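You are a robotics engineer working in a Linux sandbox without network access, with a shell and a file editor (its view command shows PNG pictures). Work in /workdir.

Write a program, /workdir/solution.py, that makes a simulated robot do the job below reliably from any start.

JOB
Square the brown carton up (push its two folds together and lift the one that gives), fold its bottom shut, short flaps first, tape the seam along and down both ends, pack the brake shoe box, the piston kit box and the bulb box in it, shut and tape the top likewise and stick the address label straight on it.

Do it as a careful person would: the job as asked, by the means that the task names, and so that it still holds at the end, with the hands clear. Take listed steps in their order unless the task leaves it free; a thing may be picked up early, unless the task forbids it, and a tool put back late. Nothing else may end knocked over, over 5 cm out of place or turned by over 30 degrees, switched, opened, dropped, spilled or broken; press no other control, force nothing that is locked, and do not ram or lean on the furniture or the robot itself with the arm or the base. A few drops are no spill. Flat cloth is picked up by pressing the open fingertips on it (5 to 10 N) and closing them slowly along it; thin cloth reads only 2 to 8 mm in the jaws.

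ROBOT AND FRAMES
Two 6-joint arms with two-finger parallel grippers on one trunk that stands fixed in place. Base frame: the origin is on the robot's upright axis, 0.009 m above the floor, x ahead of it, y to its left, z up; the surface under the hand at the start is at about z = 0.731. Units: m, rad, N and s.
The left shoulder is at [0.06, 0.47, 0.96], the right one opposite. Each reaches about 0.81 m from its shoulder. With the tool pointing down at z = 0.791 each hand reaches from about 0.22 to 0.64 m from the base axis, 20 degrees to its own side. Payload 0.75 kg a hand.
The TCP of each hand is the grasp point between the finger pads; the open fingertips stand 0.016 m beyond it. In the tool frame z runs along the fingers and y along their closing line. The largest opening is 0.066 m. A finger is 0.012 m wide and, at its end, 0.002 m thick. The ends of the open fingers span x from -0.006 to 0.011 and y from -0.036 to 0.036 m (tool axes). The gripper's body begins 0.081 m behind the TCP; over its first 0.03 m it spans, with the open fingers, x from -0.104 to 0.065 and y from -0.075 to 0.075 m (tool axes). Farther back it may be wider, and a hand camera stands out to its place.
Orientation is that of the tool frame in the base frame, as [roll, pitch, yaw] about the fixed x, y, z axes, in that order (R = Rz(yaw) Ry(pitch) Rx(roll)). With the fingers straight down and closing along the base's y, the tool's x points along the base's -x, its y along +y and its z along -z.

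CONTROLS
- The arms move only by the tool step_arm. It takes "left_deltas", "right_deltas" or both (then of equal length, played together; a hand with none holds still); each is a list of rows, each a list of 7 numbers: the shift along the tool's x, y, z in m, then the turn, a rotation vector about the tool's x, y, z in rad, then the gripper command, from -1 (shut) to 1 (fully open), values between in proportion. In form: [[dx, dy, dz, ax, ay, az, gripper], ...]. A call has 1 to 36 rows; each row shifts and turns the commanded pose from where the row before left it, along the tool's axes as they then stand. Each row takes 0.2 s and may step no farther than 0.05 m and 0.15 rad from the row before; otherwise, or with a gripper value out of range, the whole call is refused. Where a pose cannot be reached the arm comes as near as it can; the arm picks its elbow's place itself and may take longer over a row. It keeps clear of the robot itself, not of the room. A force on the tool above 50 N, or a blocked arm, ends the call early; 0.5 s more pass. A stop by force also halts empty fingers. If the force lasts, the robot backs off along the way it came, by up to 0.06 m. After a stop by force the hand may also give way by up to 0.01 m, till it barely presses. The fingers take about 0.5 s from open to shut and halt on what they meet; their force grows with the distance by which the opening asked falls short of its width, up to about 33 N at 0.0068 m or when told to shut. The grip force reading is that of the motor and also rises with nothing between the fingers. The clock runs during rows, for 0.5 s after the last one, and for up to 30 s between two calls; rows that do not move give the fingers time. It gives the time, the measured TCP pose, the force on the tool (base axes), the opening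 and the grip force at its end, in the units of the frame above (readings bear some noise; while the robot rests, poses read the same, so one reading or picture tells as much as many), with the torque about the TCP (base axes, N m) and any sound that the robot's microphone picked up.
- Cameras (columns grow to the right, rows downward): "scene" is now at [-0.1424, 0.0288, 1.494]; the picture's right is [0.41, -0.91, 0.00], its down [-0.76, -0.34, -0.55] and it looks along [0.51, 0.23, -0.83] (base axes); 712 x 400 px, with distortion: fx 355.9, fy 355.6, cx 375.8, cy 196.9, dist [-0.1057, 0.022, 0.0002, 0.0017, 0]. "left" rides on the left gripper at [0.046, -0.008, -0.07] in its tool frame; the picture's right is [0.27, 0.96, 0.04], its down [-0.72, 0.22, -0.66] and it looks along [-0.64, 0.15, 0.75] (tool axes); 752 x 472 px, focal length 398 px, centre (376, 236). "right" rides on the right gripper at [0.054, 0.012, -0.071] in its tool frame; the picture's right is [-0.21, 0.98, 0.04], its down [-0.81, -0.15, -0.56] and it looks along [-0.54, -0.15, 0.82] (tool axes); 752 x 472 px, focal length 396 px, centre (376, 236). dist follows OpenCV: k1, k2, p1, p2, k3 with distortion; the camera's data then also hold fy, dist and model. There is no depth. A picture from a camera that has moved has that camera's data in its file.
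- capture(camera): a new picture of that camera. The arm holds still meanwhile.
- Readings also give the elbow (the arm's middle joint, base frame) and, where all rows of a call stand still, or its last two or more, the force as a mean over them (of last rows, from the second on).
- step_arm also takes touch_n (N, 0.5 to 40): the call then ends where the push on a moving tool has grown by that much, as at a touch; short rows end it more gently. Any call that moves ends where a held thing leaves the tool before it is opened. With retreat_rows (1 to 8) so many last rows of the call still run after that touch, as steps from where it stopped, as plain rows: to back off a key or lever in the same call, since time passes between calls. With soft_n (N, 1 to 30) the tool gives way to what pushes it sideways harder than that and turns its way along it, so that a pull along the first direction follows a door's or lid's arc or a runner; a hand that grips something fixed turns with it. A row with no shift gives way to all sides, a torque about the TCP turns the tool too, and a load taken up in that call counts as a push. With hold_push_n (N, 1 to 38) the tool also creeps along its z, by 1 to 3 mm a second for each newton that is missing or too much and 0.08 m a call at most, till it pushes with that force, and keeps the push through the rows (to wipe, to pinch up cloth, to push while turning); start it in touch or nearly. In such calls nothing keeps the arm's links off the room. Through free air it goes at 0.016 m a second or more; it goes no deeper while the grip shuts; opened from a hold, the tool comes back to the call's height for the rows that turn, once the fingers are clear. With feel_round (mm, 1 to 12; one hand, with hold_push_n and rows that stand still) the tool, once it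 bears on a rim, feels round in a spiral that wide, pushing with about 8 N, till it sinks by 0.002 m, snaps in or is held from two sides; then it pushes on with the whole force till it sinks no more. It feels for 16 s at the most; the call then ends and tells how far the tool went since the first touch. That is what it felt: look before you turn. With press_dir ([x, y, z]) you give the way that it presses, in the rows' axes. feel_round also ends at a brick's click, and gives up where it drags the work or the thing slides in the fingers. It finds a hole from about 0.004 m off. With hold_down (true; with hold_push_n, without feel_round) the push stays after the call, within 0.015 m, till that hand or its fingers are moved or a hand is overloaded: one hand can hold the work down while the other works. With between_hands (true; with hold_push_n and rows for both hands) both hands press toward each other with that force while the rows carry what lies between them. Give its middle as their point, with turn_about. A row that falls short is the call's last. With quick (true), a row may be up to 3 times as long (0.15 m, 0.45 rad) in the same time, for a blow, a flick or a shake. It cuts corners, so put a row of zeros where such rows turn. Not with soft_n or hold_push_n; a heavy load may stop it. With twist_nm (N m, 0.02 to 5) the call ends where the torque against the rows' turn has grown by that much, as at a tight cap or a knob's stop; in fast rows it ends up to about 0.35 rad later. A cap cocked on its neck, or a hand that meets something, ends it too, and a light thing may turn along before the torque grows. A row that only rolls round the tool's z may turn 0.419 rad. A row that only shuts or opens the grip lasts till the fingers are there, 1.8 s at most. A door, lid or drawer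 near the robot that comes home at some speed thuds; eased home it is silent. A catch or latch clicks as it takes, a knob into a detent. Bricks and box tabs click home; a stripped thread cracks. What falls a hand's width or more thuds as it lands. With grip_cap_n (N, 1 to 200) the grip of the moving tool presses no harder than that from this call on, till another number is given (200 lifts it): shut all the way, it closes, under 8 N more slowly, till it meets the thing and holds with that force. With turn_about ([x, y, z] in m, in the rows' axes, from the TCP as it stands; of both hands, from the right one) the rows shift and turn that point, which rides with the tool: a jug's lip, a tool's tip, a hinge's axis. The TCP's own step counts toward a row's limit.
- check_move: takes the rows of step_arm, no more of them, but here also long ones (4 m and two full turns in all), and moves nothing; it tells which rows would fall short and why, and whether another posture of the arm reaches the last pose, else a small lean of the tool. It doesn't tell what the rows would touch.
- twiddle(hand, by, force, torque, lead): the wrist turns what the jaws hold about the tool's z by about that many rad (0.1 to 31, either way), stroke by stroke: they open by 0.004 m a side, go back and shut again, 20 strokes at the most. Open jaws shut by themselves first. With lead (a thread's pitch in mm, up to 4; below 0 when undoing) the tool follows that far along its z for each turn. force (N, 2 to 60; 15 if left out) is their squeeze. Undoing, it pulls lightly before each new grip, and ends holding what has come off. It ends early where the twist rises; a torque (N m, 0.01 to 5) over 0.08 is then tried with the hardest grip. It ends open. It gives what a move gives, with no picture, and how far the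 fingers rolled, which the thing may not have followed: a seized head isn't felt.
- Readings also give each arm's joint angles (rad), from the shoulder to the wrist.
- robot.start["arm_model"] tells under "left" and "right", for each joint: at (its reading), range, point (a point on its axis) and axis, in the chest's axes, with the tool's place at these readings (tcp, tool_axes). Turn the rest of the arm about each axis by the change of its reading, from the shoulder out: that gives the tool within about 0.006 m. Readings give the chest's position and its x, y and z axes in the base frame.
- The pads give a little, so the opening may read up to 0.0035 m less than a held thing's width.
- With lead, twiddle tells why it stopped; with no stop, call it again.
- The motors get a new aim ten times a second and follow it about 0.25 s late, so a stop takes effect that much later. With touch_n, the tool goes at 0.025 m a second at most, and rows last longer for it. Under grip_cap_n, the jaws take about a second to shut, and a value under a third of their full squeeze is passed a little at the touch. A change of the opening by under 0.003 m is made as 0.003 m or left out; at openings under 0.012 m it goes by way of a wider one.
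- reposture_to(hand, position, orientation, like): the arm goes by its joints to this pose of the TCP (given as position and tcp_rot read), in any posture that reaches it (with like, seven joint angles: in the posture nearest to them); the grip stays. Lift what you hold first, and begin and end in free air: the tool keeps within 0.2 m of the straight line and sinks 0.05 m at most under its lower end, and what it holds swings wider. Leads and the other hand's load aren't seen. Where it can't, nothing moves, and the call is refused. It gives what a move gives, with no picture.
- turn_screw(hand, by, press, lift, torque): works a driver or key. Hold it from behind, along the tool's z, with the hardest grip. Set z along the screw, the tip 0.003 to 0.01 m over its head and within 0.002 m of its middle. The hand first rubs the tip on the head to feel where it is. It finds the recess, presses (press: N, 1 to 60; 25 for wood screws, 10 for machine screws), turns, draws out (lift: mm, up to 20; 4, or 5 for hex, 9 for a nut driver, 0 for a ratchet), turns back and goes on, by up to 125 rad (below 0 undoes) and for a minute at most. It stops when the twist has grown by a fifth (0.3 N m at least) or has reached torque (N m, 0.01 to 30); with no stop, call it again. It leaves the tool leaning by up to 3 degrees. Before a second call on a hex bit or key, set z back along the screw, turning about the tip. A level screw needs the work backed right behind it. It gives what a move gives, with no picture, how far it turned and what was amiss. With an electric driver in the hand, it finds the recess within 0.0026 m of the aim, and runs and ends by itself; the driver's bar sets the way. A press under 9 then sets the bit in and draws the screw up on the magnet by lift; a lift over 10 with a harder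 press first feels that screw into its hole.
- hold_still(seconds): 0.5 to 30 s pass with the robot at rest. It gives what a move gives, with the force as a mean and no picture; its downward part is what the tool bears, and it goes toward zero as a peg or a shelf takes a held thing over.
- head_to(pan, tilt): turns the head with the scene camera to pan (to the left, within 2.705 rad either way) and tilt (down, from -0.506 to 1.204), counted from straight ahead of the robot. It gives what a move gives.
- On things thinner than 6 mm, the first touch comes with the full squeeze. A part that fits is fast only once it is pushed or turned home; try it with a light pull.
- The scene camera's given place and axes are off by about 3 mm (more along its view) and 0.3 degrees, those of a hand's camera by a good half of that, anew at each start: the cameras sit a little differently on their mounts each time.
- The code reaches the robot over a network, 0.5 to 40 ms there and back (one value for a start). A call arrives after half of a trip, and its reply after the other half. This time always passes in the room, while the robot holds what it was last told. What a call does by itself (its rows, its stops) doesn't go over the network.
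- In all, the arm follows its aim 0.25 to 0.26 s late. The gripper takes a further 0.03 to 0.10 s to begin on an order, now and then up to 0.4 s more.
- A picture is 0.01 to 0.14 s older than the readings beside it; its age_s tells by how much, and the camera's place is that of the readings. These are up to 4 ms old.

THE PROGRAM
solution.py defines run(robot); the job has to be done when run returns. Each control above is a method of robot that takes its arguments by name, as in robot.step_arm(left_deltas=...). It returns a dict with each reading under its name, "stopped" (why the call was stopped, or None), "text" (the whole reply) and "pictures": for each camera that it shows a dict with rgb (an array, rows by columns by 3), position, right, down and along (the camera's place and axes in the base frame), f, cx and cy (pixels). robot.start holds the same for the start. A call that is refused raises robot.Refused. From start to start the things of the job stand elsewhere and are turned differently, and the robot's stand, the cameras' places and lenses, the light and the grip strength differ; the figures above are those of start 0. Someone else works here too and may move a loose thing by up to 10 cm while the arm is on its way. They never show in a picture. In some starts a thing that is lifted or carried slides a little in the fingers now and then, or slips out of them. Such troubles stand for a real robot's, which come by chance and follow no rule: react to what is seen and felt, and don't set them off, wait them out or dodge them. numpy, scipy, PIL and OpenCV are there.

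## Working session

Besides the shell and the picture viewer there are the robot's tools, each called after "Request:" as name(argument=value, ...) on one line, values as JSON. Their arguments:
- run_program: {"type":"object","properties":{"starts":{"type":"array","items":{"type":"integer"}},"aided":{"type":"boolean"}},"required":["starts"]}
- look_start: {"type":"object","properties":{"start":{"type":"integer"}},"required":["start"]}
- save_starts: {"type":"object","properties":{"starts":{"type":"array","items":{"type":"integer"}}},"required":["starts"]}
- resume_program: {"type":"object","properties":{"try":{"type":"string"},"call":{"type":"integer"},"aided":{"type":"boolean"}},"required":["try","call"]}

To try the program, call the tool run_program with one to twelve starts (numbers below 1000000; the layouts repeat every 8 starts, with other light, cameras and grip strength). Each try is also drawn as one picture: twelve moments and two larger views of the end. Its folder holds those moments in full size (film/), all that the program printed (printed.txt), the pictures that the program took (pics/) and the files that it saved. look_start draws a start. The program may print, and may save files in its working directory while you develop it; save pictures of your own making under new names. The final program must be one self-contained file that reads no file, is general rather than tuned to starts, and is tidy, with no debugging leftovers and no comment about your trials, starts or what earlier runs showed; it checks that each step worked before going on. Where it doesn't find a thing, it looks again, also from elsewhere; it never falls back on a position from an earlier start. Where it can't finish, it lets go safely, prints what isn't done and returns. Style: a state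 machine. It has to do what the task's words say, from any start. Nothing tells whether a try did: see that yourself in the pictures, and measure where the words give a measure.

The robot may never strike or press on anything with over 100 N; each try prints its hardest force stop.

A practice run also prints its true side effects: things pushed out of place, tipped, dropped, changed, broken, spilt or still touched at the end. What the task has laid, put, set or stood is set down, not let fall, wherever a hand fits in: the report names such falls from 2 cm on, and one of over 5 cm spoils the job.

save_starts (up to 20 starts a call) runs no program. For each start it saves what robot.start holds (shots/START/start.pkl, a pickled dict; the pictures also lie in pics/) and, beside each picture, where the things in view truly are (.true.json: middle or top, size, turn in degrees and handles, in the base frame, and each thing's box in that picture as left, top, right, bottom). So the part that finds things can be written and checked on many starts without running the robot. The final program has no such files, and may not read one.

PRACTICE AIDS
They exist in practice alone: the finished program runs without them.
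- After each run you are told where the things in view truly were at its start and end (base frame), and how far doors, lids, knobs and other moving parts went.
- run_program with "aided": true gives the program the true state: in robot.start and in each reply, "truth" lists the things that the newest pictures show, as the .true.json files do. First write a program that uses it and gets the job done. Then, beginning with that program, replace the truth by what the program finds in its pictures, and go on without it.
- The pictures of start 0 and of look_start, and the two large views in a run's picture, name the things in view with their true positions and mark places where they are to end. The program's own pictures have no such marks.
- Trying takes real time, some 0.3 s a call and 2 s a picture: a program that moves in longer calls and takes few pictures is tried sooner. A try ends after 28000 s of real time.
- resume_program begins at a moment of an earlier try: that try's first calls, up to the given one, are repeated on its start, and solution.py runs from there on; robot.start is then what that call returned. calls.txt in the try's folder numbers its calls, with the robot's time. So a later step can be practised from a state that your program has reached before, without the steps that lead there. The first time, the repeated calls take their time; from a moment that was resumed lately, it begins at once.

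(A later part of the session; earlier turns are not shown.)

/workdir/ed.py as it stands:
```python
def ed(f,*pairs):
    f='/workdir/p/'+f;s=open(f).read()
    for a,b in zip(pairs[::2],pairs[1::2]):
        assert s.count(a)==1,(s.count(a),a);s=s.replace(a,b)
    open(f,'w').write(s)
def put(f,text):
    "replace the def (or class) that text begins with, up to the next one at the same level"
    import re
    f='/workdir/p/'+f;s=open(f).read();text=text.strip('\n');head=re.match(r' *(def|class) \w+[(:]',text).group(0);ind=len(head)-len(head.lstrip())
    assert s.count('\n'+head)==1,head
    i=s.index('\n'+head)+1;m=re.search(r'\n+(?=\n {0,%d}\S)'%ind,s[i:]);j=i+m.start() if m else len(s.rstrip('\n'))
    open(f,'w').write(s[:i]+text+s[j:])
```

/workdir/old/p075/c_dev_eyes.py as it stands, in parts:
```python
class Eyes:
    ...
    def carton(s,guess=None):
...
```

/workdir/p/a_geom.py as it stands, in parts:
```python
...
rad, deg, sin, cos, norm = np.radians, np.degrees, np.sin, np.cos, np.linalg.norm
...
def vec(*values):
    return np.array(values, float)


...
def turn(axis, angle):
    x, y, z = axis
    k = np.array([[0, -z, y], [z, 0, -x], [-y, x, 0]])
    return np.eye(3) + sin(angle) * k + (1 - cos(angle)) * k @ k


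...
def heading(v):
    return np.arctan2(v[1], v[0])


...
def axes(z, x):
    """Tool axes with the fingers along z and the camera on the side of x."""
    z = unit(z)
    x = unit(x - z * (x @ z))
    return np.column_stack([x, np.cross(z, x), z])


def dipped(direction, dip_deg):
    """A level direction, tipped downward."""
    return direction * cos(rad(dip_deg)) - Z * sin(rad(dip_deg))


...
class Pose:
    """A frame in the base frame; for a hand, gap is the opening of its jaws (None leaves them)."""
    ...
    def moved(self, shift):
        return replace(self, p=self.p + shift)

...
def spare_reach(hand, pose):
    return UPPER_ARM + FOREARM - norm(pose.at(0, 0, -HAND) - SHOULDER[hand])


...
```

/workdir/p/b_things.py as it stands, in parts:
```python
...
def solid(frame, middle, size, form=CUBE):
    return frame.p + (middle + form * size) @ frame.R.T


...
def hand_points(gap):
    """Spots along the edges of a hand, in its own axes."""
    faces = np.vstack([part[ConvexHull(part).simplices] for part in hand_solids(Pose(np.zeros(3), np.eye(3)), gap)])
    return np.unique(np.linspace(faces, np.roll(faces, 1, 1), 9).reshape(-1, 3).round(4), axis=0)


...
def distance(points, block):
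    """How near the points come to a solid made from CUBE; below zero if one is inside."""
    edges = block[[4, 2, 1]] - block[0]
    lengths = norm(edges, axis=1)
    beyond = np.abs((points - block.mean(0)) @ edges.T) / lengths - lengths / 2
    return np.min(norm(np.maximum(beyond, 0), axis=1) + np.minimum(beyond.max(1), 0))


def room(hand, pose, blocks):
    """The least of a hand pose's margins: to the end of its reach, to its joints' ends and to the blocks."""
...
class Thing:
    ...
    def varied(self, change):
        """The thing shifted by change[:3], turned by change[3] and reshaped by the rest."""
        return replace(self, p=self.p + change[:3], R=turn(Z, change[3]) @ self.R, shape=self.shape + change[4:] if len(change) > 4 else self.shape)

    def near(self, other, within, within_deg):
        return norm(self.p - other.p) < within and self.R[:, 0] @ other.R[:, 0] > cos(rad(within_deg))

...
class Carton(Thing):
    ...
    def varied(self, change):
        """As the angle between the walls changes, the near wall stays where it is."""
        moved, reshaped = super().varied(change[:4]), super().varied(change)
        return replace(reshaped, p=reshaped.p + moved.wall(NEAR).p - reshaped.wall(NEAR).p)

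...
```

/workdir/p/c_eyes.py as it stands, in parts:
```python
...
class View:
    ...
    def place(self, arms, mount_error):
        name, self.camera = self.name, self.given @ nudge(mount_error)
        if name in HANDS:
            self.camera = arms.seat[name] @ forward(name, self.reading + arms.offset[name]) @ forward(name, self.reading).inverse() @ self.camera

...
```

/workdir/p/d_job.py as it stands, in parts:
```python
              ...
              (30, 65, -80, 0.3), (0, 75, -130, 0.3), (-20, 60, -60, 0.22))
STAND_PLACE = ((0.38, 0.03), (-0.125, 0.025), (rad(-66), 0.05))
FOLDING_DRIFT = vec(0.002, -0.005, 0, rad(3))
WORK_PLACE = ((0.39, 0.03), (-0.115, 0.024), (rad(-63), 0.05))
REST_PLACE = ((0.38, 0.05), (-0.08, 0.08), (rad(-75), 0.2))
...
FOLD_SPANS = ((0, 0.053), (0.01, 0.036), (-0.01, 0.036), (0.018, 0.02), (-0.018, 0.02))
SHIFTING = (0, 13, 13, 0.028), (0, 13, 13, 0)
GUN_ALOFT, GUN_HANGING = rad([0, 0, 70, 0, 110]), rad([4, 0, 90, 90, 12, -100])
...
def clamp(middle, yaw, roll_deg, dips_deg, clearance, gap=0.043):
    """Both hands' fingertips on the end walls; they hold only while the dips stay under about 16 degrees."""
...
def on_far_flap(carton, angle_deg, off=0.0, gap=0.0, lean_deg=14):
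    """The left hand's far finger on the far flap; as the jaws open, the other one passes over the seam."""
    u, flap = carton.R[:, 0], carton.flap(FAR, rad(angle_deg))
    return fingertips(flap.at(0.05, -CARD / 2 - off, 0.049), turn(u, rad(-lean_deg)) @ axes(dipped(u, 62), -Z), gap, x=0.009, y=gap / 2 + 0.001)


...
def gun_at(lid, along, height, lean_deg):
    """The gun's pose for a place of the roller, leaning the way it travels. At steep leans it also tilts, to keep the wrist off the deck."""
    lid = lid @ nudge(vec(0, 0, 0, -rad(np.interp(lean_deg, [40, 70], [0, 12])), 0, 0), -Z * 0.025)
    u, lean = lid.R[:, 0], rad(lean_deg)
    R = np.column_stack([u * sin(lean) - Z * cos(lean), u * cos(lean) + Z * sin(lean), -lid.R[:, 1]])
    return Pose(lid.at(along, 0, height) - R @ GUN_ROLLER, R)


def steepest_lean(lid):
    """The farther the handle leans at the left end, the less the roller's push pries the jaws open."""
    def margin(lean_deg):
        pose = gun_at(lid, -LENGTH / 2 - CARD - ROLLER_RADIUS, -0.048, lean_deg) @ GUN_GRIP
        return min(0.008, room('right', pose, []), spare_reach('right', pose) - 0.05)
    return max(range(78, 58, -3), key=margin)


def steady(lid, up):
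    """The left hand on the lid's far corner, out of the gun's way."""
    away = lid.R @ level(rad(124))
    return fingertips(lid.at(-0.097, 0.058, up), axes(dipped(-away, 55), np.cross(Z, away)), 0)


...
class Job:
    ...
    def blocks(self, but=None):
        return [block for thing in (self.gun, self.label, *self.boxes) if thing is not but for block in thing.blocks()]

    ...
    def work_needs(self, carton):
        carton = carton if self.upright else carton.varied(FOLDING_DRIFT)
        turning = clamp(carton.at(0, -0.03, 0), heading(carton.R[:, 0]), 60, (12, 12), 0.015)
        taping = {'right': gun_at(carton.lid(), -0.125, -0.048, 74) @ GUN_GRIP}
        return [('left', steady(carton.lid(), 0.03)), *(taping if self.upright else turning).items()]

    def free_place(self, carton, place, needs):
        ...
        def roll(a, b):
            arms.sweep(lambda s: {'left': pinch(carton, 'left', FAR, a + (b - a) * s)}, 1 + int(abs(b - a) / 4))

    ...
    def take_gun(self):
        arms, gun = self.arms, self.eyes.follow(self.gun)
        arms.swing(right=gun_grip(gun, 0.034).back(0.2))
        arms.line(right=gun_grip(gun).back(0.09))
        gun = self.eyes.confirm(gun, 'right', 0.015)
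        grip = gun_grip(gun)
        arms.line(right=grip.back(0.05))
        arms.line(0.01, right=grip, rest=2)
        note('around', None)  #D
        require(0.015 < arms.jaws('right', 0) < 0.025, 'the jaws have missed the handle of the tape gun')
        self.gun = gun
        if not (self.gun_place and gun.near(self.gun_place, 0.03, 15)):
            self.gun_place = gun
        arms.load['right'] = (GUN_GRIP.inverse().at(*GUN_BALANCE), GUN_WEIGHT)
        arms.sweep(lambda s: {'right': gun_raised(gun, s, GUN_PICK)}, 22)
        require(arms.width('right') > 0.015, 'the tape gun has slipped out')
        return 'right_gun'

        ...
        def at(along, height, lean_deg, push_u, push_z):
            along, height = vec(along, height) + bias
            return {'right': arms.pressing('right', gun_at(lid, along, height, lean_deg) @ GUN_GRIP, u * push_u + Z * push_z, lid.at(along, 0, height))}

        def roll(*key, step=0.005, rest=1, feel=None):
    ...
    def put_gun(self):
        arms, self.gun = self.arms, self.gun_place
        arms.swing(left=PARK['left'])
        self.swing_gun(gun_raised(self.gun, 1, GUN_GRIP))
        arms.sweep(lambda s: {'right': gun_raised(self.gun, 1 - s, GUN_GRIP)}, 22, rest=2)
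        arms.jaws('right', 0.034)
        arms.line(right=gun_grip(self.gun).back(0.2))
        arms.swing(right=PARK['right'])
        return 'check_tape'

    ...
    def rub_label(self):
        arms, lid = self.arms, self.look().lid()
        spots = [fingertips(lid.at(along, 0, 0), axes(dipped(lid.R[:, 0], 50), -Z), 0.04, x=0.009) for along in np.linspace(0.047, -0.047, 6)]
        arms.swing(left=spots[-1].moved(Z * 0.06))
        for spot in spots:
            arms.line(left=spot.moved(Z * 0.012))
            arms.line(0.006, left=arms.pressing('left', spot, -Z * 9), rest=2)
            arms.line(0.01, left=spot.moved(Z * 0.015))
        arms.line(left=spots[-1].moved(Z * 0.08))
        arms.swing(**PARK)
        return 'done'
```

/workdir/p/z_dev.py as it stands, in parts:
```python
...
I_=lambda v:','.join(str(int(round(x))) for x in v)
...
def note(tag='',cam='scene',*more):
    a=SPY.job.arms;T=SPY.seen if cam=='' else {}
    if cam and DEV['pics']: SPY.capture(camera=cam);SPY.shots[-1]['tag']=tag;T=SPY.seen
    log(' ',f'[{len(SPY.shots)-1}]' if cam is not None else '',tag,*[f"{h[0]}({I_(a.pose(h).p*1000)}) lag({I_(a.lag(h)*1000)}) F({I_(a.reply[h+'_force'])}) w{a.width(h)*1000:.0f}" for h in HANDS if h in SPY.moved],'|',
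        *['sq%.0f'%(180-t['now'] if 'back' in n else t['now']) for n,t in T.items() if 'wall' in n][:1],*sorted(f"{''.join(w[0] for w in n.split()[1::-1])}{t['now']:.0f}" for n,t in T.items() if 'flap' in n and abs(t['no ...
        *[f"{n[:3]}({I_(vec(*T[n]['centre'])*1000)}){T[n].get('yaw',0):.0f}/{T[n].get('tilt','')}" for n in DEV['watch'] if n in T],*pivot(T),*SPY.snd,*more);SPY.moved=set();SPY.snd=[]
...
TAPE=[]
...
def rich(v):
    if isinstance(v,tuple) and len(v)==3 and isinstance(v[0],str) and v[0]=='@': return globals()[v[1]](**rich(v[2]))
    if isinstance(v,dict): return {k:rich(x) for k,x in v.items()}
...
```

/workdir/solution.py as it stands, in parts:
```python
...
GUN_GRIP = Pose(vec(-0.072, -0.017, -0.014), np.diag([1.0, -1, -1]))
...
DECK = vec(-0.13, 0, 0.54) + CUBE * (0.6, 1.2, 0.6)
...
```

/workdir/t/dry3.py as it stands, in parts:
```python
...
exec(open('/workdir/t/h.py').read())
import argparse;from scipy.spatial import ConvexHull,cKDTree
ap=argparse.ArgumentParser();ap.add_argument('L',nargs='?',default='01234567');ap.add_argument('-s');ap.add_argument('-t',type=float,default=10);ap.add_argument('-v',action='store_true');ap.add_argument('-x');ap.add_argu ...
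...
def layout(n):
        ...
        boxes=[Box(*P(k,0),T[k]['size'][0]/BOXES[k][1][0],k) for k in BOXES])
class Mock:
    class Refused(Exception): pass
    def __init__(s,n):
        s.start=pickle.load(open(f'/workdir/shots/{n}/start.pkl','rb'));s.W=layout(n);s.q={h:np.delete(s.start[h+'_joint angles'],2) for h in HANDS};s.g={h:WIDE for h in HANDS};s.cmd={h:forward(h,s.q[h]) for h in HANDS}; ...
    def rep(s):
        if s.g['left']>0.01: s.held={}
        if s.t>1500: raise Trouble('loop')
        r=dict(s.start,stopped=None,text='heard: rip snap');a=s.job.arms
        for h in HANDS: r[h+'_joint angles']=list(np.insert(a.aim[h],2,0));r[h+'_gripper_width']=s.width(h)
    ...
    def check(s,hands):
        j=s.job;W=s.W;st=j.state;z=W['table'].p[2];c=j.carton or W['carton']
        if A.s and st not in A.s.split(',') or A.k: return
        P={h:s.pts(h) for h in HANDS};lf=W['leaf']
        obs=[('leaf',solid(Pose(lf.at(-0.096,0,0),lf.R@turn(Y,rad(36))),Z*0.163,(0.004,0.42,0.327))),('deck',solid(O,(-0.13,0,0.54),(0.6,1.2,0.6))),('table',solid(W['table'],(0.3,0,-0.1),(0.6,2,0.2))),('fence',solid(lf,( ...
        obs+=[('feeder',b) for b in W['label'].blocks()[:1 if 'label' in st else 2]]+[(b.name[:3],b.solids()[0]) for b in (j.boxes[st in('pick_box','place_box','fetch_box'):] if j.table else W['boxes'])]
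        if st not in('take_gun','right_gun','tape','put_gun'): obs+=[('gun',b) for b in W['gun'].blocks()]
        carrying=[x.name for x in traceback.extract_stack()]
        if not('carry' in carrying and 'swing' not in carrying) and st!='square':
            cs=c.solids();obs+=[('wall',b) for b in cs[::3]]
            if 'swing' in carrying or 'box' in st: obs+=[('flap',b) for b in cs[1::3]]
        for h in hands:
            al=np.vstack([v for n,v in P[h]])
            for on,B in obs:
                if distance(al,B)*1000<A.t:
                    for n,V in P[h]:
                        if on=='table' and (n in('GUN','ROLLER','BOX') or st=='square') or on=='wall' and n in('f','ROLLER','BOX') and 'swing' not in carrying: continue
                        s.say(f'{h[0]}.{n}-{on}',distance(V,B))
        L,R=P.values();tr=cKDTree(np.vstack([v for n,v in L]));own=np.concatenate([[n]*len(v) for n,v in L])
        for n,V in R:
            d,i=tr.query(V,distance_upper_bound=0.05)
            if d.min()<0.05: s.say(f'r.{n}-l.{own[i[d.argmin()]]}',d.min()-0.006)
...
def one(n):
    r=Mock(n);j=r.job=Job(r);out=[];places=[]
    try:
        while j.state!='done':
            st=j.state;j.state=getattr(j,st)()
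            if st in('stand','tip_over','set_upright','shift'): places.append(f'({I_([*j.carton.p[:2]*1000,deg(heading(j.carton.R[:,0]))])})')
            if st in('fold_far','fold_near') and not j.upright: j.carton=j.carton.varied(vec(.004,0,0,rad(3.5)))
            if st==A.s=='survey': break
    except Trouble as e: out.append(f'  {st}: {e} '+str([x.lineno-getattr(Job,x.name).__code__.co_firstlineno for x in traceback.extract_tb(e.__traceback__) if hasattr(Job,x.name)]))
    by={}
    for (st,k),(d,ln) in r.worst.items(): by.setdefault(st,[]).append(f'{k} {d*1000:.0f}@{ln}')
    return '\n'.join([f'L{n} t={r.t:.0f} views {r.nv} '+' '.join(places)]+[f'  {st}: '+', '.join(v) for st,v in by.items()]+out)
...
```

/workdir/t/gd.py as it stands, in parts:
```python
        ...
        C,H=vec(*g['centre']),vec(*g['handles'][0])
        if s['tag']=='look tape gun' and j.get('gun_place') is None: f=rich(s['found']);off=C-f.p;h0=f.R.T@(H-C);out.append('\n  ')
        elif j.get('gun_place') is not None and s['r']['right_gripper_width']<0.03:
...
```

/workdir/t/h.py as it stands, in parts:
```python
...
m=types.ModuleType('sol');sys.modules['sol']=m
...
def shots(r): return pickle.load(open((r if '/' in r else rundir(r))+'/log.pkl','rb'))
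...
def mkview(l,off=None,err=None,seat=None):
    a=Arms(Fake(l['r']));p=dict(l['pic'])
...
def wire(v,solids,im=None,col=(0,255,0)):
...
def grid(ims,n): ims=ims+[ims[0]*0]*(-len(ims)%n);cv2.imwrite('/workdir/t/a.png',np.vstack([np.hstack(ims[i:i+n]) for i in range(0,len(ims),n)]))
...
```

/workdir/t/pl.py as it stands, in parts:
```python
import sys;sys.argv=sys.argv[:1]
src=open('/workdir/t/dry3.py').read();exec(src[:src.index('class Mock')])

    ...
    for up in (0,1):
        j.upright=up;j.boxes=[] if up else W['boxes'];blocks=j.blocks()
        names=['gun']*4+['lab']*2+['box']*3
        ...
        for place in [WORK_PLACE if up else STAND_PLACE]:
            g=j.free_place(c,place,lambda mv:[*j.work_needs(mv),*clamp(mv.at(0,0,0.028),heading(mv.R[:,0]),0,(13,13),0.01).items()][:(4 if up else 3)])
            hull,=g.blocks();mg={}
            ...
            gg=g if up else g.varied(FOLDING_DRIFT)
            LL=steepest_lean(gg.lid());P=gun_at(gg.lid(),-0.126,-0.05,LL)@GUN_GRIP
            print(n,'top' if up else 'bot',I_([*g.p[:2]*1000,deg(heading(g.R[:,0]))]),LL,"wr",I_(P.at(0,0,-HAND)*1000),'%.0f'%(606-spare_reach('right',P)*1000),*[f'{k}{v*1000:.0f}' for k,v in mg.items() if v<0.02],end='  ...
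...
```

```bash
cd /workdir && cat > t/x.py <<'EOF'
exec(open('/workdir/t/h.py').read())
for z in(0.836,0.852):
  for yaw in(-57,-63,-69):
    o=[]
    for x in(0.37,0.39,0.41,0.43):
      lid=Pose(vec(x,-0.12,z),turn(Z,rad(yaw)))
      o.append(f'x{x}: '+' '.join(f"{distance(solid(P,0,1,hand_points(0.019)),DECK)*1000:.0f}/{606-spare_reach('right',P)*1000:.0f}" for P in [gun_at(lid,-0.1265,-0.048,L)@GUN_GRIP for L in(63,70,77)]))
    print(z,yaw,' | '.join(o))
EOF
python3 t/x.py; awk '/def tape/{n=NR} n&&NR>=n+44&&NR<=n+47' p/d_job.py
```

```text
0.836 -57 x0.37: 0/473 -18/483 -36/494 | x0.39: 0/474 -15/484 -30/494 | x0.41: 5/476 -8/486 -25/495 | x0.43: 17/478 -0/488 -5/498
0.836 -63 x0.37: 1/503 -14/515 -29/525 | x0.39: 7/505 -6/516 -19/526 | x0.41: 19/507 2/518 1/528 | x0.43: 32/510 22/521 17/531
0.836 -69 x0.37: 11/533 -4/545 -11/555 | x0.39: 24/535 10/546 9/557 | x0.41: 38/538 30/549 17/559 | x0.43: 44/542 36/552 20/563
0.852 -57 x0.37: 16/472 -3/482 -23/492 | x0.39: 16/473 -2/483 -19/492 | x0.41: 19/475 3/485 -14/494 | x0.43: 30/477 12/487 -5/496
0.852 -63 x0.37: 17/502 -1/513 -18/523 | x0.39: 20/504 4/515 -12/524 | x0.41: 32/506 15/517 1/526 | x0.43: 44/509 27/520 21/529
0.852 -69 x0.37: 23/532 8/543 -10/553 | x0.39: 36/534 19/545 9/555 | x0.41: 49/537 34/548 29/558 | x0.43: 59/541 52/551 35/561
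        roll(-end - 0.006, -0.013, lean_deg, 0, 0)
        for height in (-0.013, -0.016, -0.033, -0.051):
            roll(-end, height, lean_deg, 5.5, 0, rest=3, feel=0)
        note('end', 'scene', lean_deg)  #D
```

```bash
cd /workdir && python3 - <<'EOF'
from ed import *
ed('d_job.py',"WORK_PLACE = ((0.39, 0.03), (-0.115, 0.024), (rad(-63), 0.05))","WORK_PLACE = ((0.41, 0.021), (-0.125, 0.015), (rad(-66), 0.04))","-0.125, -0.048, 74) @ GUN_GRIP}","-0.125, -0.048, 74).moved(Y * 0.042) @ GUN_GRIP}")
EOF
OPENBLAS_NUM_THREADS=1 python3 t/pl.py | cut -d'|' -f2; sed -n '/def tape/,/def put_gun/p' p/d_job.py | sed -n '36,56p'; cat > t/ideal.py <<'EOF'
import atexit
_rq=m.require
def rq(c,t):
    if not c and 'roller' in t: print(m.TAPE[-6:])
    _rq(c,t)
m.require=rq
EOF
OPENBLAS_NUM_THREADS=1 python3 t/dry3.py 0 -k; rm t/ideal.py
```

```text
 0 top 424,-120,-64 78 wr 135,54,891 534 l018 r116 
 1 top 431,-140,-64 78 wr 142,34,908 514 gun13 l0-3 
 2 top 424,-120,-64 78 wr 135,54,893 534 l017 r116 
 3 top 389,-110,-68 66 wr 121,71,920 546 r1-1 
 4 top 424,-115,-64 78 wr 135,59,905 538 l019 r117 
 5 top 431,-110,-64 78 wr 142,64,907 544 l016 r112 
 6 top 424,-120,-64 78 wr 135,54,895 534 l017 r117 
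 7 top 424,-120,-64 78 wr 135,54,893 534 l017 r116 
        arms.line(0.01, left=arms.pose('left').moved(Z * 0.04 - u * 0.01))
        arms.swing(left=steady(lid, 0.03))
        arms.line(0.005, left=arms.pressing('left', steady(lid, 0), -Z * 16))
        note('hold')  #D
        for along, lean_deg in ((0, 10), (-0.06, 20), (-0.103, 30)):
            roll(along, top, lean_deg, 0, -9, feel=1)
        bias[:] = bias[1] * vec(1, 0.3)
        lean_deg = steepest_lean(lid)
        roll(-end - 0.006, top, 50, 0, -1)
        roll(-end - 0.006, -0.013, lean_deg, 0, 0)
        for height in (-0.013, -0.016, -0.033, -0.051):
            roll(-end, height, lean_deg, 5.5, 0, rest=3, feel=0)
        note('end', 'scene', lean_deg)  #D
        roll(-end, -0.051, 30, 3, 0, rest=3)
        roll(-end - 0.025, -0.05, 25, 0, 0)
        roll(-end - 0.04, 0.06, 15, 0, 0, step=0.012)
        roll(0.1, 0.1, 0, 0, 0, step=0.02)
        arms.line(0.01, left=steady(lid, 0.05))
        return 'put_gun'

    def put_gun(self):
L0 t=362 views 18 (400,-100,-69)
  square: l.q2 4@48
  right_gun: r.q5 9@14
  tape: the roller does not find the carton [46]
```

```bash
cd /workdir && sed -i "s/except Trouble as e: out.append(f'  {st}: {e} '/except Trouble as e: out.append(f'  {st}: {e} {m.TAPE[-8:] if st==\"tape\" else 0} '/" t/dry3.py; OPENBLAS_NUM_THREADS=1 python3 t/dry3.py 0 -k
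```

```text
L0 t=362 views 18 (400,-100,-69)
  square: l.q2 4@48
  right_gun: r.q5 9@14
  tape: the roller does not find the carton ['70,12>0,0,0!', '0,12>0,0,0!', '-60,12>0,0,0!', '-103,12>0,0,0!', '-132,12>-6,-7,-4!', '-132,-13>-12,-20,-25!', '-126,-13>-12,-20,-25!', '-126,-16>-23,-20,-25!'] [46]
```

```bash
cd /workdir && python3 - <<'EOF'
from ed import *
ed('d_job.py',"""    u, lean = lid.R[:, 0], rad(lean_deg)
    R = np.column_stack([u * sin(lean) - Z * cos(lean), u * cos(lean) + Z * sin(lean), -lid.R[:, 1]])
""","""    R = lid.R @ turn(Y, -rad(lean_deg)) @ np.column_stack([-Z, X, -Y])
""")
EOF
python3 t/x.py; OPENBLAS_NUM_THREADS=1 python3 t/pl.py;  OPENBLAS_NUM_THREADS=1 python3 t/dry3.py -t 6 -s shift,fold_short,fold_far,fold_near,hold_flaps,right_gun,tape,take_label,lay_label,rub_label | cut -c1-200
```

```text
0.836 -57 x0.37: -0/483 -18/494 -36/502 | x0.39: 0/484 -14/496 -30/503 | x0.41: 8/487 -7/498 -24/505 | x0.43: 20/490 2/501 -4/507
0.836 -63 x0.37: 0/512 -12/524 -29/532 | x0.39: 11/514 -5/526 -18/534 | x0.41: 24/517 8/529 2/536 | x0.43: 38/521 28/532 17/539
0.836 -69 x0.37: 15/541 -1/553 -10/562 | x0.39: 29/543 16/555 10/564 | x0.41: 42/547 34/559 16/567 | x0.43: 43/551 37/563 21/570
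0.852 -57 x0.37: 16/482 -3/493 -23/500 | x0.39: 16/483 -2/494 -19/501 | x0.41: 21/486 4/496 -13/503 | x0.43: 33/489 14/499 -4/506
0.852 -63 x0.37: 16/511 -1/523 -18/531 | x0.39: 23/513 6/525 -12/532 | x0.41: 36/516 17/528 2/535 | x0.43: 49/520 32/531 22/538
0.852 -69 x0.37: 26/540 10/552 -10/560 | x0.39: 40/542 22/554 10/562 | x0.41: 54/546 39/557 30/565 | x0.43: 59/550 53/561 36/569
0 bot 400,-100,-69 63 wr 145,66,993 544 l112 | 0 top 417,-130,-64 78 wr 141,51,890 532 l016 r115 | 
1 bot 380,-108,-69 72 wr 119,72,996 546 l115 | 1 top 431,-140,-64 78 wr 155,41,907 522 gun13 l0-3 | 
2 bot 410,-100,-66 75 wr 137,70,973 545 l110 | 2 top 417,-125,-64 78 wr 141,56,892 536 l019 r113 | 
3 bot 370,-142,-69 78 wr 103,44,965 516 l014 l14 r218 | 3 top 389,-115,-68 63 wr 139,67,922 544 r1-4 | 
4 bot 390,-100,-69 63 wr 135,66,1007 544 l120 | 4 top 417,-125,-64 78 wr 141,56,904 535 l017 r115 | 
5 bot 390,-100,-69 63 wr 135,66,1009 544 | 5 top 410,-110,-64 72 wr 140,65,922 543 r16 | 
6 bot 400,-100,-69 63 wr 145,66,997 544 l019 l115 | 6 top 417,-125,-64 78 wr 141,56,894 536 l019 r114 | 
7 bot 380,-100,-69 66 wr 123,71,992 546 l16 r214 | 7 top 417,-125,-64 78 wr 141,56,892 536 l019 r113 | 
L0 t=927 views 18 (400,-100,-69) (413,-80,-75) (317,-60,-80) (417,-130,-64)
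  tape: r.GUN-l.arm 0@44, r.GUN-l.cam 0@44
  shift^: r.cam-gun 6@23
  tape^: r.GUN-l.arm -3@44, r.GUN-l.cam 0@44
  rub_label: the left hand cannot reach that far 0 [5]
L1 t=728 views 20 (380,-108,-69) (380,-80,-86) (333,-40,-100) (431,-140,-64)
  square: r.reach 4@55
  tape: r.GUN-l.arm 4@44, r.GUN-l.cam 0@44
  shift^: r.q6 -1@23, r.cam-gun -17@31
  hold_flaps: the left hand cannot reach that far 0 [10]
L2 t=950 views 18 (410,-100,-66) (397,-80,-86) (367,-20,-90) (417,-125,-64)
  tape: r.GUN-l.arm 4@44, r.GUN-l.cam 0@44
  tape^: r.GUN-l.arm -2@44, r.GUN-l.cam 0@44
  rub_label: the left hand cannot reach that far 0 [5]
L3 t=964 views 20 (370,-142,-69) (397,-53,-86) (350,-40,-100) (389,-115,-68)
  square: r.reach 4@55
  right_gun: r.q5 5@15
  tape: r.GUN-l.cam 0@44
  shift^: r.cam-gun -8@33
  tape^: r.GUN-l.arm 1@44, r.f-l.arm 6@44
  rub_label^: l.reach 5@7
L4 t=944 views 16 (390,-108,-66) (380,-80,-86) (300,-60,-90) (417,-125,-64)
  tape: r.GUN-l.cam 0@44
  shift^: r.q6 1@23
  tape^: r.GUN-l.arm -1@44, r.GUN-l.cam 0@44
  rub_label: the left hand cannot reach that far 0 [5]
L5 t=997 views 18 (390,-100,-69) (380,-80,-86) (367,-40,-90) (410,-110,-64)
  tape: r.GUN-l.arm 3@44, r.GUN-l.cam 0@44
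  shift^: r.cam-gun 3@33
  tape^: r.GUN-l.arm -2@44, r.GUN-l.cam -1@46
  rub_label^: l.reach -2@7
L6 t=954 views 16 (400,-100,-69) (380,-107,-86) (317,-40,-80) (417,-125,-64)
  square: l.reach 4@45
  tape: r.GUN-l.arm 2@44, r.GUN-l.cam 0@44
  tape^: r.GUN-l.arm -2@44, r.GUN-l.cam 0@44
  rub_label: the left hand cannot reach that far 0 [5]
L7 t=943 views 16 (380,-100,-69) (380,-80,-86) (300,-80,-90) (417,-125,-64)
  tape: r.GUN-l.arm 1@44, r.GUN-l.cam 0@44
  shift^: r.q6 -1@23
  tape^: r.GUN-l.arm -2@44, r.GUN-l.cam 0@44
  rub_label: the left hand cannot reach that far 0 [5]
```

```bash
cd /workdir && cat > t/x2.py <<'EOF'
exec(open('/workdir/t/h.py').read())
ims=[]
for r in('102_start25','102_start27'):
    L=shots(r);l=[l for l in L if l['tag']=='look tape gun'][0];v=mkview(l);g=rich(l['found']);print(I_(g.p*1000))
    im=wire(v,g.varied(vec(0,-0.06,0,0)).blocks());ims.append(im)
grid(ims,2)
sys.argv=sys.argv[:1];src=open('/workdir/t/dry3.py').read();exec(src[src.index('import argparse'):src.index('class Mock')])
print([I_([*layout(n)['gun'].p[:2]*1000,np.vstack(layout(n)['gun'].blocks())[:,1].max()*1000]) for n in range(8)])
EOF
python3 t/x2.py
```

```text
474,-355,777
522,-348,760
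['403,-457,-316', '474,-348,-246', '534,-427,-356', '512,-348,-285', '387,-441,-337', '481,-432,-343', '411,-478,-409', '411,-495,-343']
```

View /workdir/t/a.png

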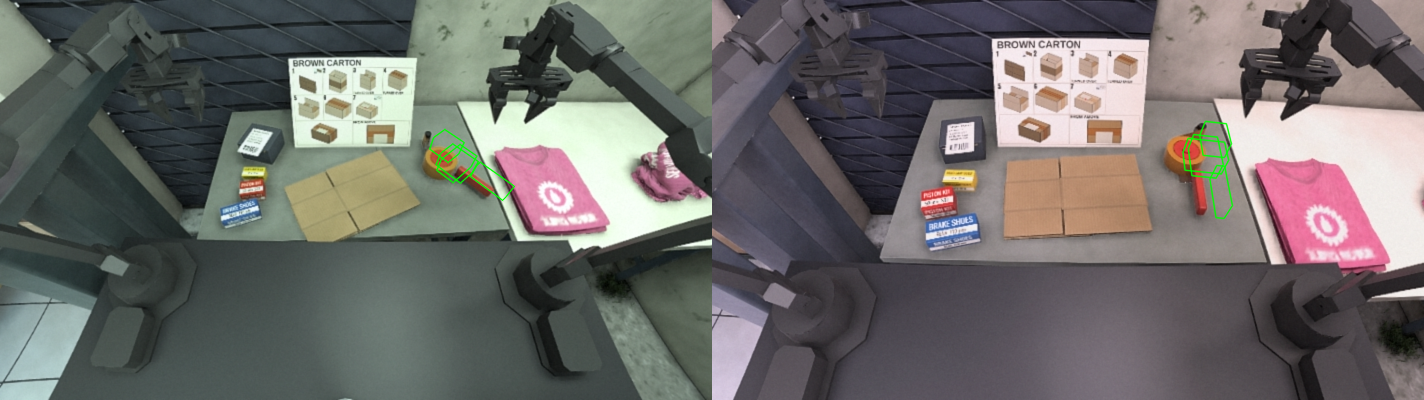

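```bash
cd /workdir && python3 - <<'EOF'
from ed import *
ed('d_job.py',"[40, 70], [0, 12])), 0, 0), -Z * 0.025)","[50, 70], [0, 6])), 0, 0), -Z * 0.01)",
"def steepest_lean(lid):","def steepest_lean(lid, height):","ROLLER_RADIUS, -0.048, lean_deg) @ GUN_GRIP\n        return min(0.008, room('right', pose, []), spare_reach('right', pose) - 0.05)","ROLLER_RADIUS, height, lean_deg) @ GUN_GRIP\n        return min(0.005, room('right', pose, []), spare_reach('right', pose) - 0.045)",
"max(range(78, 58, -3), key=margin)","max(range(78, 58, -2), key=margin)",
"        lean_deg = steepest_lean(lid)\n","","roll(-end - 0.006, -0.013, lean_deg, 0, 0)","roll(-end - 0.006, -0.013, steepest_lean(lid, -0.013), 0, 0)",
"""(-0.013, -0.016, -0.033, -0.051):
            roll(-end, height, lean_deg, 5.5""","""(-0.013, -0.016, -0.031, -0.05):
            roll(-end, height, steepest_lean(lid, height), 5.5""","note('end', 'scene', lean_deg)","note('end', 'scene', now[2])","roll(-end, -0.051, 30,","roll(-end, -0.05, 30,",
"""        turning = clamp(carton.at(0, -0.03, 0), heading(carton.R[:, 0]), 60, (12, 12), 0.015)
        taping = {'right': gun_at(carton.lid(), -0.125, -0.048, 74).moved(Y * 0.042) @ GUN_GRIP}
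        return [('left', steady(carton.lid(), 0.03)), *(taping if self.upright else turning).items()]
""","""        turning = {} if self.upright else clamp(carton.at(0, -0.03, 0), heading(carton.R[:, 0]), 60, (12, 12), 0.015)
        taping = gun_at(carton.lid(), -0.125, -0.025, 72).moved(Y * 0.035) @ GUN_GRIP
        return [('left', steady(carton.lid(), 0.03)), ('left', on_far_flap(carton, 90, 0, 0.052, 0)), ('right', taping), *turning.items()]
""","WORK_PLACE = ((0.41, 0.021), (-0.125, 0.015), (rad(-66), 0.04))","WORK_PLACE = ((0.395, 0.03), (-0.115, 0.024), (rad(-66), 0.04))",
"""        arms, self.gun = self.arms, self.gun_place
""","""        \"\"\"Between its two uses the gun lies a little aside if it is in the way; in the end it is back in its place.\"\"\"
        arms, aside = self.arms, np.clip(np.vstack(self.gun_place.blocks())[:, 1].max() + 0.34, 0, 0.04)
        self.gun = self.gun_place if self.upright else self.gun_place.varied(vec(0, -aside, 0, 0))
""","""        self.gun = gun
        if not (self.gun_place and gun.near(self.gun_place, 0.03, 15)):
            self.gun_place = gun
""","""        if not (self.gun_place and gun.near(self.gun, 0.03, 15)):
            self.gun_place = self.gun = gun
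""","axes(dipped(lid.R[:, 0], 50), -Z), 0.04, x=0.009)","axes(dipped(lid.R[:, 0], 42), -Z), 0.04, x=0.009)")
EOF
sed -i 's/LL=steepest_lean(gg.lid());P=gun_at(gg.lid(),-0.126,-0.05,LL)/LL=[steepest_lean(gg.lid(),h) for h in(-.013,-.031,-.05)];P=gun_at(gg.lid(),-0.126,-0.05,LL[2])/; s/\[:(4 if up else 3)\]/[:5]/; s/j.upright=up;/j.upright=up;j.gun=j.gun.varied(vec(0,-up*np.clip(np.vstack(j.gun.blocks())[:,1].max()+0.34,0,0.04),0,0));/' t/pl.py
OPENBLAS_NUM_THREADS=1 python3 t/pl.py;  OPENBLAS_NUM_THREADS=1 python3 t/dry3.py -t 6 -s stand,tip_over,shift,fold_short,fold_far,fold_near,hold_flaps,right_gun,tape,take_label,lay_label,rub_label | cut -c1-200
```

```text
0 bot 400,-108,-69 [78, 78, 78] wr 125,74,946 548 l015 l312 | 0 top 405,-123,-66 [78, 78, 72] wr 133,58,888 538 r216 | 
1 bot 380,-108,-69 [78, 78, 78] wr 105,74,963 546 l315 | 1 top 365,-91,-64 [74, 70, 64] wr 91,68,920 540 r28 | 
2 bot 410,-100,-66 [78, 78, 78] wr 126,68,948 543 l310 | 2 top 415,-115,-64 [78, 78, 74] wr 134,58,885 538 r216 | 
3 bot 370,-142,-69 [78, 78, 78] wr 95,41,948 512 l014 l34 r418 | 3 top 385,-107,-66 [74, 68, 62] wr 119,59,908 535 r24 | 
4 bot 390,-108,-66 [78, 78, 78] wr 106,60,960 532 l316 | 4 top 405,-115,-64 [78, 74, 68] wr 129,50,911 527 r219 | 
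5 bot 380,-117,-69 [78, 78, 78] wr 105,66,962 538 l019 l315 | 5 top 395,-107,-64 [78, 72, 68] wr 119,58,913 534 r216 | 
6 bot 400,-108,-69 [78, 78, 78] wr 125,74,950 548 l014 r220 l315 | 6 top 405,-123,-66 [78, 78, 74] wr 131,61,887 541 r218 | 
7 bot 370,-117,-69 [78, 78, 78] wr 95,66,948 537 l34 r417 | 7 top 415,-115,-64 [78, 78, 74] wr 134,58,885 538 r216 | 
L0 t=954 views 18 (400,-108,-69) (380,-53,-86) (300,-60,-80) (405,-123,-66)
  tip_over: r.q5 6@20, l.wrist-deck 5@23
L1 t=977 views 20 (380,-108,-69) (380,-53,-86) (333,-40,-90) (365,-91,-64)
  square: r.reach 4@55
  stand: r.rail-gun 5@31
  tip_over: r.q5 6@20, r.rail-gun 5@24
  shift^: r.cam-gun -16@33
  tape^: r.rail-deck 6@45
L2 t=975 views 18 (410,-100,-66) (397,-80,-86) (367,-20,-90) (415,-115,-64)
  tip_over: r.q5 4@20
L3 t=964 views 20 (370,-142,-69) (397,-80,-86) (350,-40,-100) (385,-107,-66)
  square: r.reach 4@55
  stand: r.rail-gun 5@31
  right_gun: r.q5 5@15
  tip_over: r.q5 4@20, l.rail-deck -2@23, l.wrist-deck 4@24, r.rail-gun 3@24
  shift^: r.cam-gun -10@33
  fold_far^: l.wrist-deck 4@22
L4 t=968 views 16 (390,-108,-66) (380,-80,-86) (300,-60,-90) (405,-115,-64)
  tip_over: r.q5 3@20
  shift^: r.q6 1@23
L5 t=997 views 18 (380,-108,-69) (380,-80,-86) (367,-40,-90) (395,-107,-64)
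  tip_over: r.q5 6@20
L6 t=981 views 16 (400,-108,-66) (380,-107,-86) (317,-40,-80) (405,-123,-66)
  square: l.reach 4@45
  tip_over: r.q5 3@20
L7 t=968 views 16 (410,-100,-63) (380,-80,-86) (300,-80,-90) (415,-115,-64)
  right_gun: r.q5 5@14
  tip_over: r.q5 1@20
  shift^: r.q6 -1@23
```

```bash
cd /workdir && python3 - <<'EOF'
from ed import *
ed('d_job.py',"""        turning = {} if self.upright else clamp(carton.at(0, -0.03, 0), heading(carton.R[:, 0]), 60, (12, 12), 0.015)
        taping = gun_at(carton.lid(), -0.125, -0.025, 72).moved(Y * 0.035) @ GUN_GRIP
        return [('left', steady(carton.lid(), 0.03)), ('left', on_far_flap(carton, 90, 0, 0.052, 0)), ('right', taping), *turning.items()]
""","""        holding = [steady(carton.lid(), 0.03), on_far_flap(carton, 90, 0, 0.052, 0)]
        turning = [] if self.upright else [clamp(carton.at(0, -0.035, 0), heading(carton.R[:, 0]), 60, (12, 12), 0.015)['left']]
        taping = gun_at(carton.lid(), -0.125, -0.025, 72).moved(Y * 0.03) @ GUN_GRIP
        return [('left', pose) for pose in holding + turning] + [('right', taping)]
""","STAND_PLACE = ((0.38, 0.03), (-0.125, 0.025)","STAND_PLACE = ((0.385, 0.03), (-0.11, 0.03)")
EOF
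sed -i "s/for b in W\['gun'\].blocks()\]/for b in (j.gun or W['gun']).blocks()]/" t/dry3.py
OPENBLAS_NUM_THREADS=1 python3 t/pl.py | cut -d'|' -f1;  OPENBLAS_NUM_THREADS=1 python3 t/dry3.py -t 5 -s stand,tip_over,shift,fold_short,fold_far,fold_near,hold_flaps,right_gun,tape,take_label,lay_label,rub_label | cut -c1-200; ./mk2 -t 1 -w 'brown carton'; cp -r p old/p107
```

```text
0 bot 405,-100,-69 [72, 74, 76] wr 131,80,951 555 l017 l212 r316 
1 bot 405,-100,-63 [78, 78, 78] wr 113,54,963 526 l219 
2 bot 405,-100,-69 [72, 74, 76] wr 131,80,953 555 l016 l214 r316 
3 bot 405,-100,-69 [72, 74, 76] wr 131,80,953 555 l016 l214 r316 
4 bot 395,-100,-66 [78, 78, 78] wr 111,68,960 541 l217 
5 bot 405,-100,-63 [78, 78, 78] wr 113,54,962 526 l218 
6 bot 415,-100,-66 [78, 78, 78] wr 131,68,950 543 l018 l212 
7 bot 405,-100,-69 [72, 74, 76] wr 131,80,953 555 l016 l214 r316 
L0 t=954 views 18 (405,-100,-69) (380,-53,-86) (300,-60,-80) (405,-115,-66)
L1 t=974 views 20 (405,-100,-63) (380,-53,-86) (333,-40,-90) (365,-91,-64)
  square: r.reach 4@55
  stand: r.rail-gun 5@31
  tip_over: r.q5 1@20, r.rail-gun 3@24
  shift^: r.cam-gun -6@33
L2 t=974 views 18 (405,-100,-69) (397,-80,-86) (367,-20,-90) (405,-115,-66)
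L3 t=964 views 20 (375,-110,-69) (397,-80,-86) (350,-40,-100) (405,-99,-64)
  square: r.reach 4@55
  tip_over: l.rail-deck 3@23
  shift^: r.q5 4@34
  tape^: r.rail-deck 5@43
L4 t=968 views 16 (395,-100,-66) (380,-80,-86) (300,-60,-90) (395,-115,-66)
  tip_over: r.q5 4@20
  shift^: r.q6 1@23
L5 t=995 views 18 (405,-100,-63) (380,-80,-86) (367,-40,-90) (395,-99,-64)
  tip_over: r.q5 1@20
L6 t=979 views 16 (405,-110,-66) (380,-107,-86) (317,-40,-80) (405,-115,-66)
  square: l.reach 4@45
  tip_over: r.q5 3@20
L7 t=967 views 16 (415,-100,-66) (380,-80,-86) (300,-80,-90) (405,-115,-66)
  tip_over: r.q5 3@20
  shift^: r.q6 -1@23
```

```bash
cd /workdir && sed -i 's/SHIFTING = (0, 13, 13, 0.028)/SHIFTING = (0, 13, 13, 0.033)/' p/d_job.py && ./mk2 -t 1 && cat LS LT
```

```text
#!/bin/bash
# one-line summaries: troubles and last state
for d in runs/$1*; do echo "$(basename $d): $(grep '^==' $d/log.txt | tail -1)"; grep -n 'TROUBLE\|STOP\|  note \|Error\|crack\|thud' $d/log.txt | sed 's/ l(.*|/ |/' | cut -c1-200; done
#!/bin/bash
for r in "$@"; do echo $r; ./LG $r 0 99 600 | grep -E "  roll|  tape|\] (beside|righted)|look tape \([0-9]+,-?[0-9]+,(9|10)" | sed -E 's/^  tape ([0-9]+),([0-9]+,){20,}([0-9]+)$/top \1..\3/; s/.*(beside|righted).*(droop[-0-9]+).*/\2/; s/.*look tape \([^)]*\) by\([^)]*\) ([-0-9]+ 0\.[0-9]+).*/seen \1/' | tr '\n' ' ' | sed -E 's/ (droop[-0-9]+ droop)/\n\1/g'; echo; done
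```

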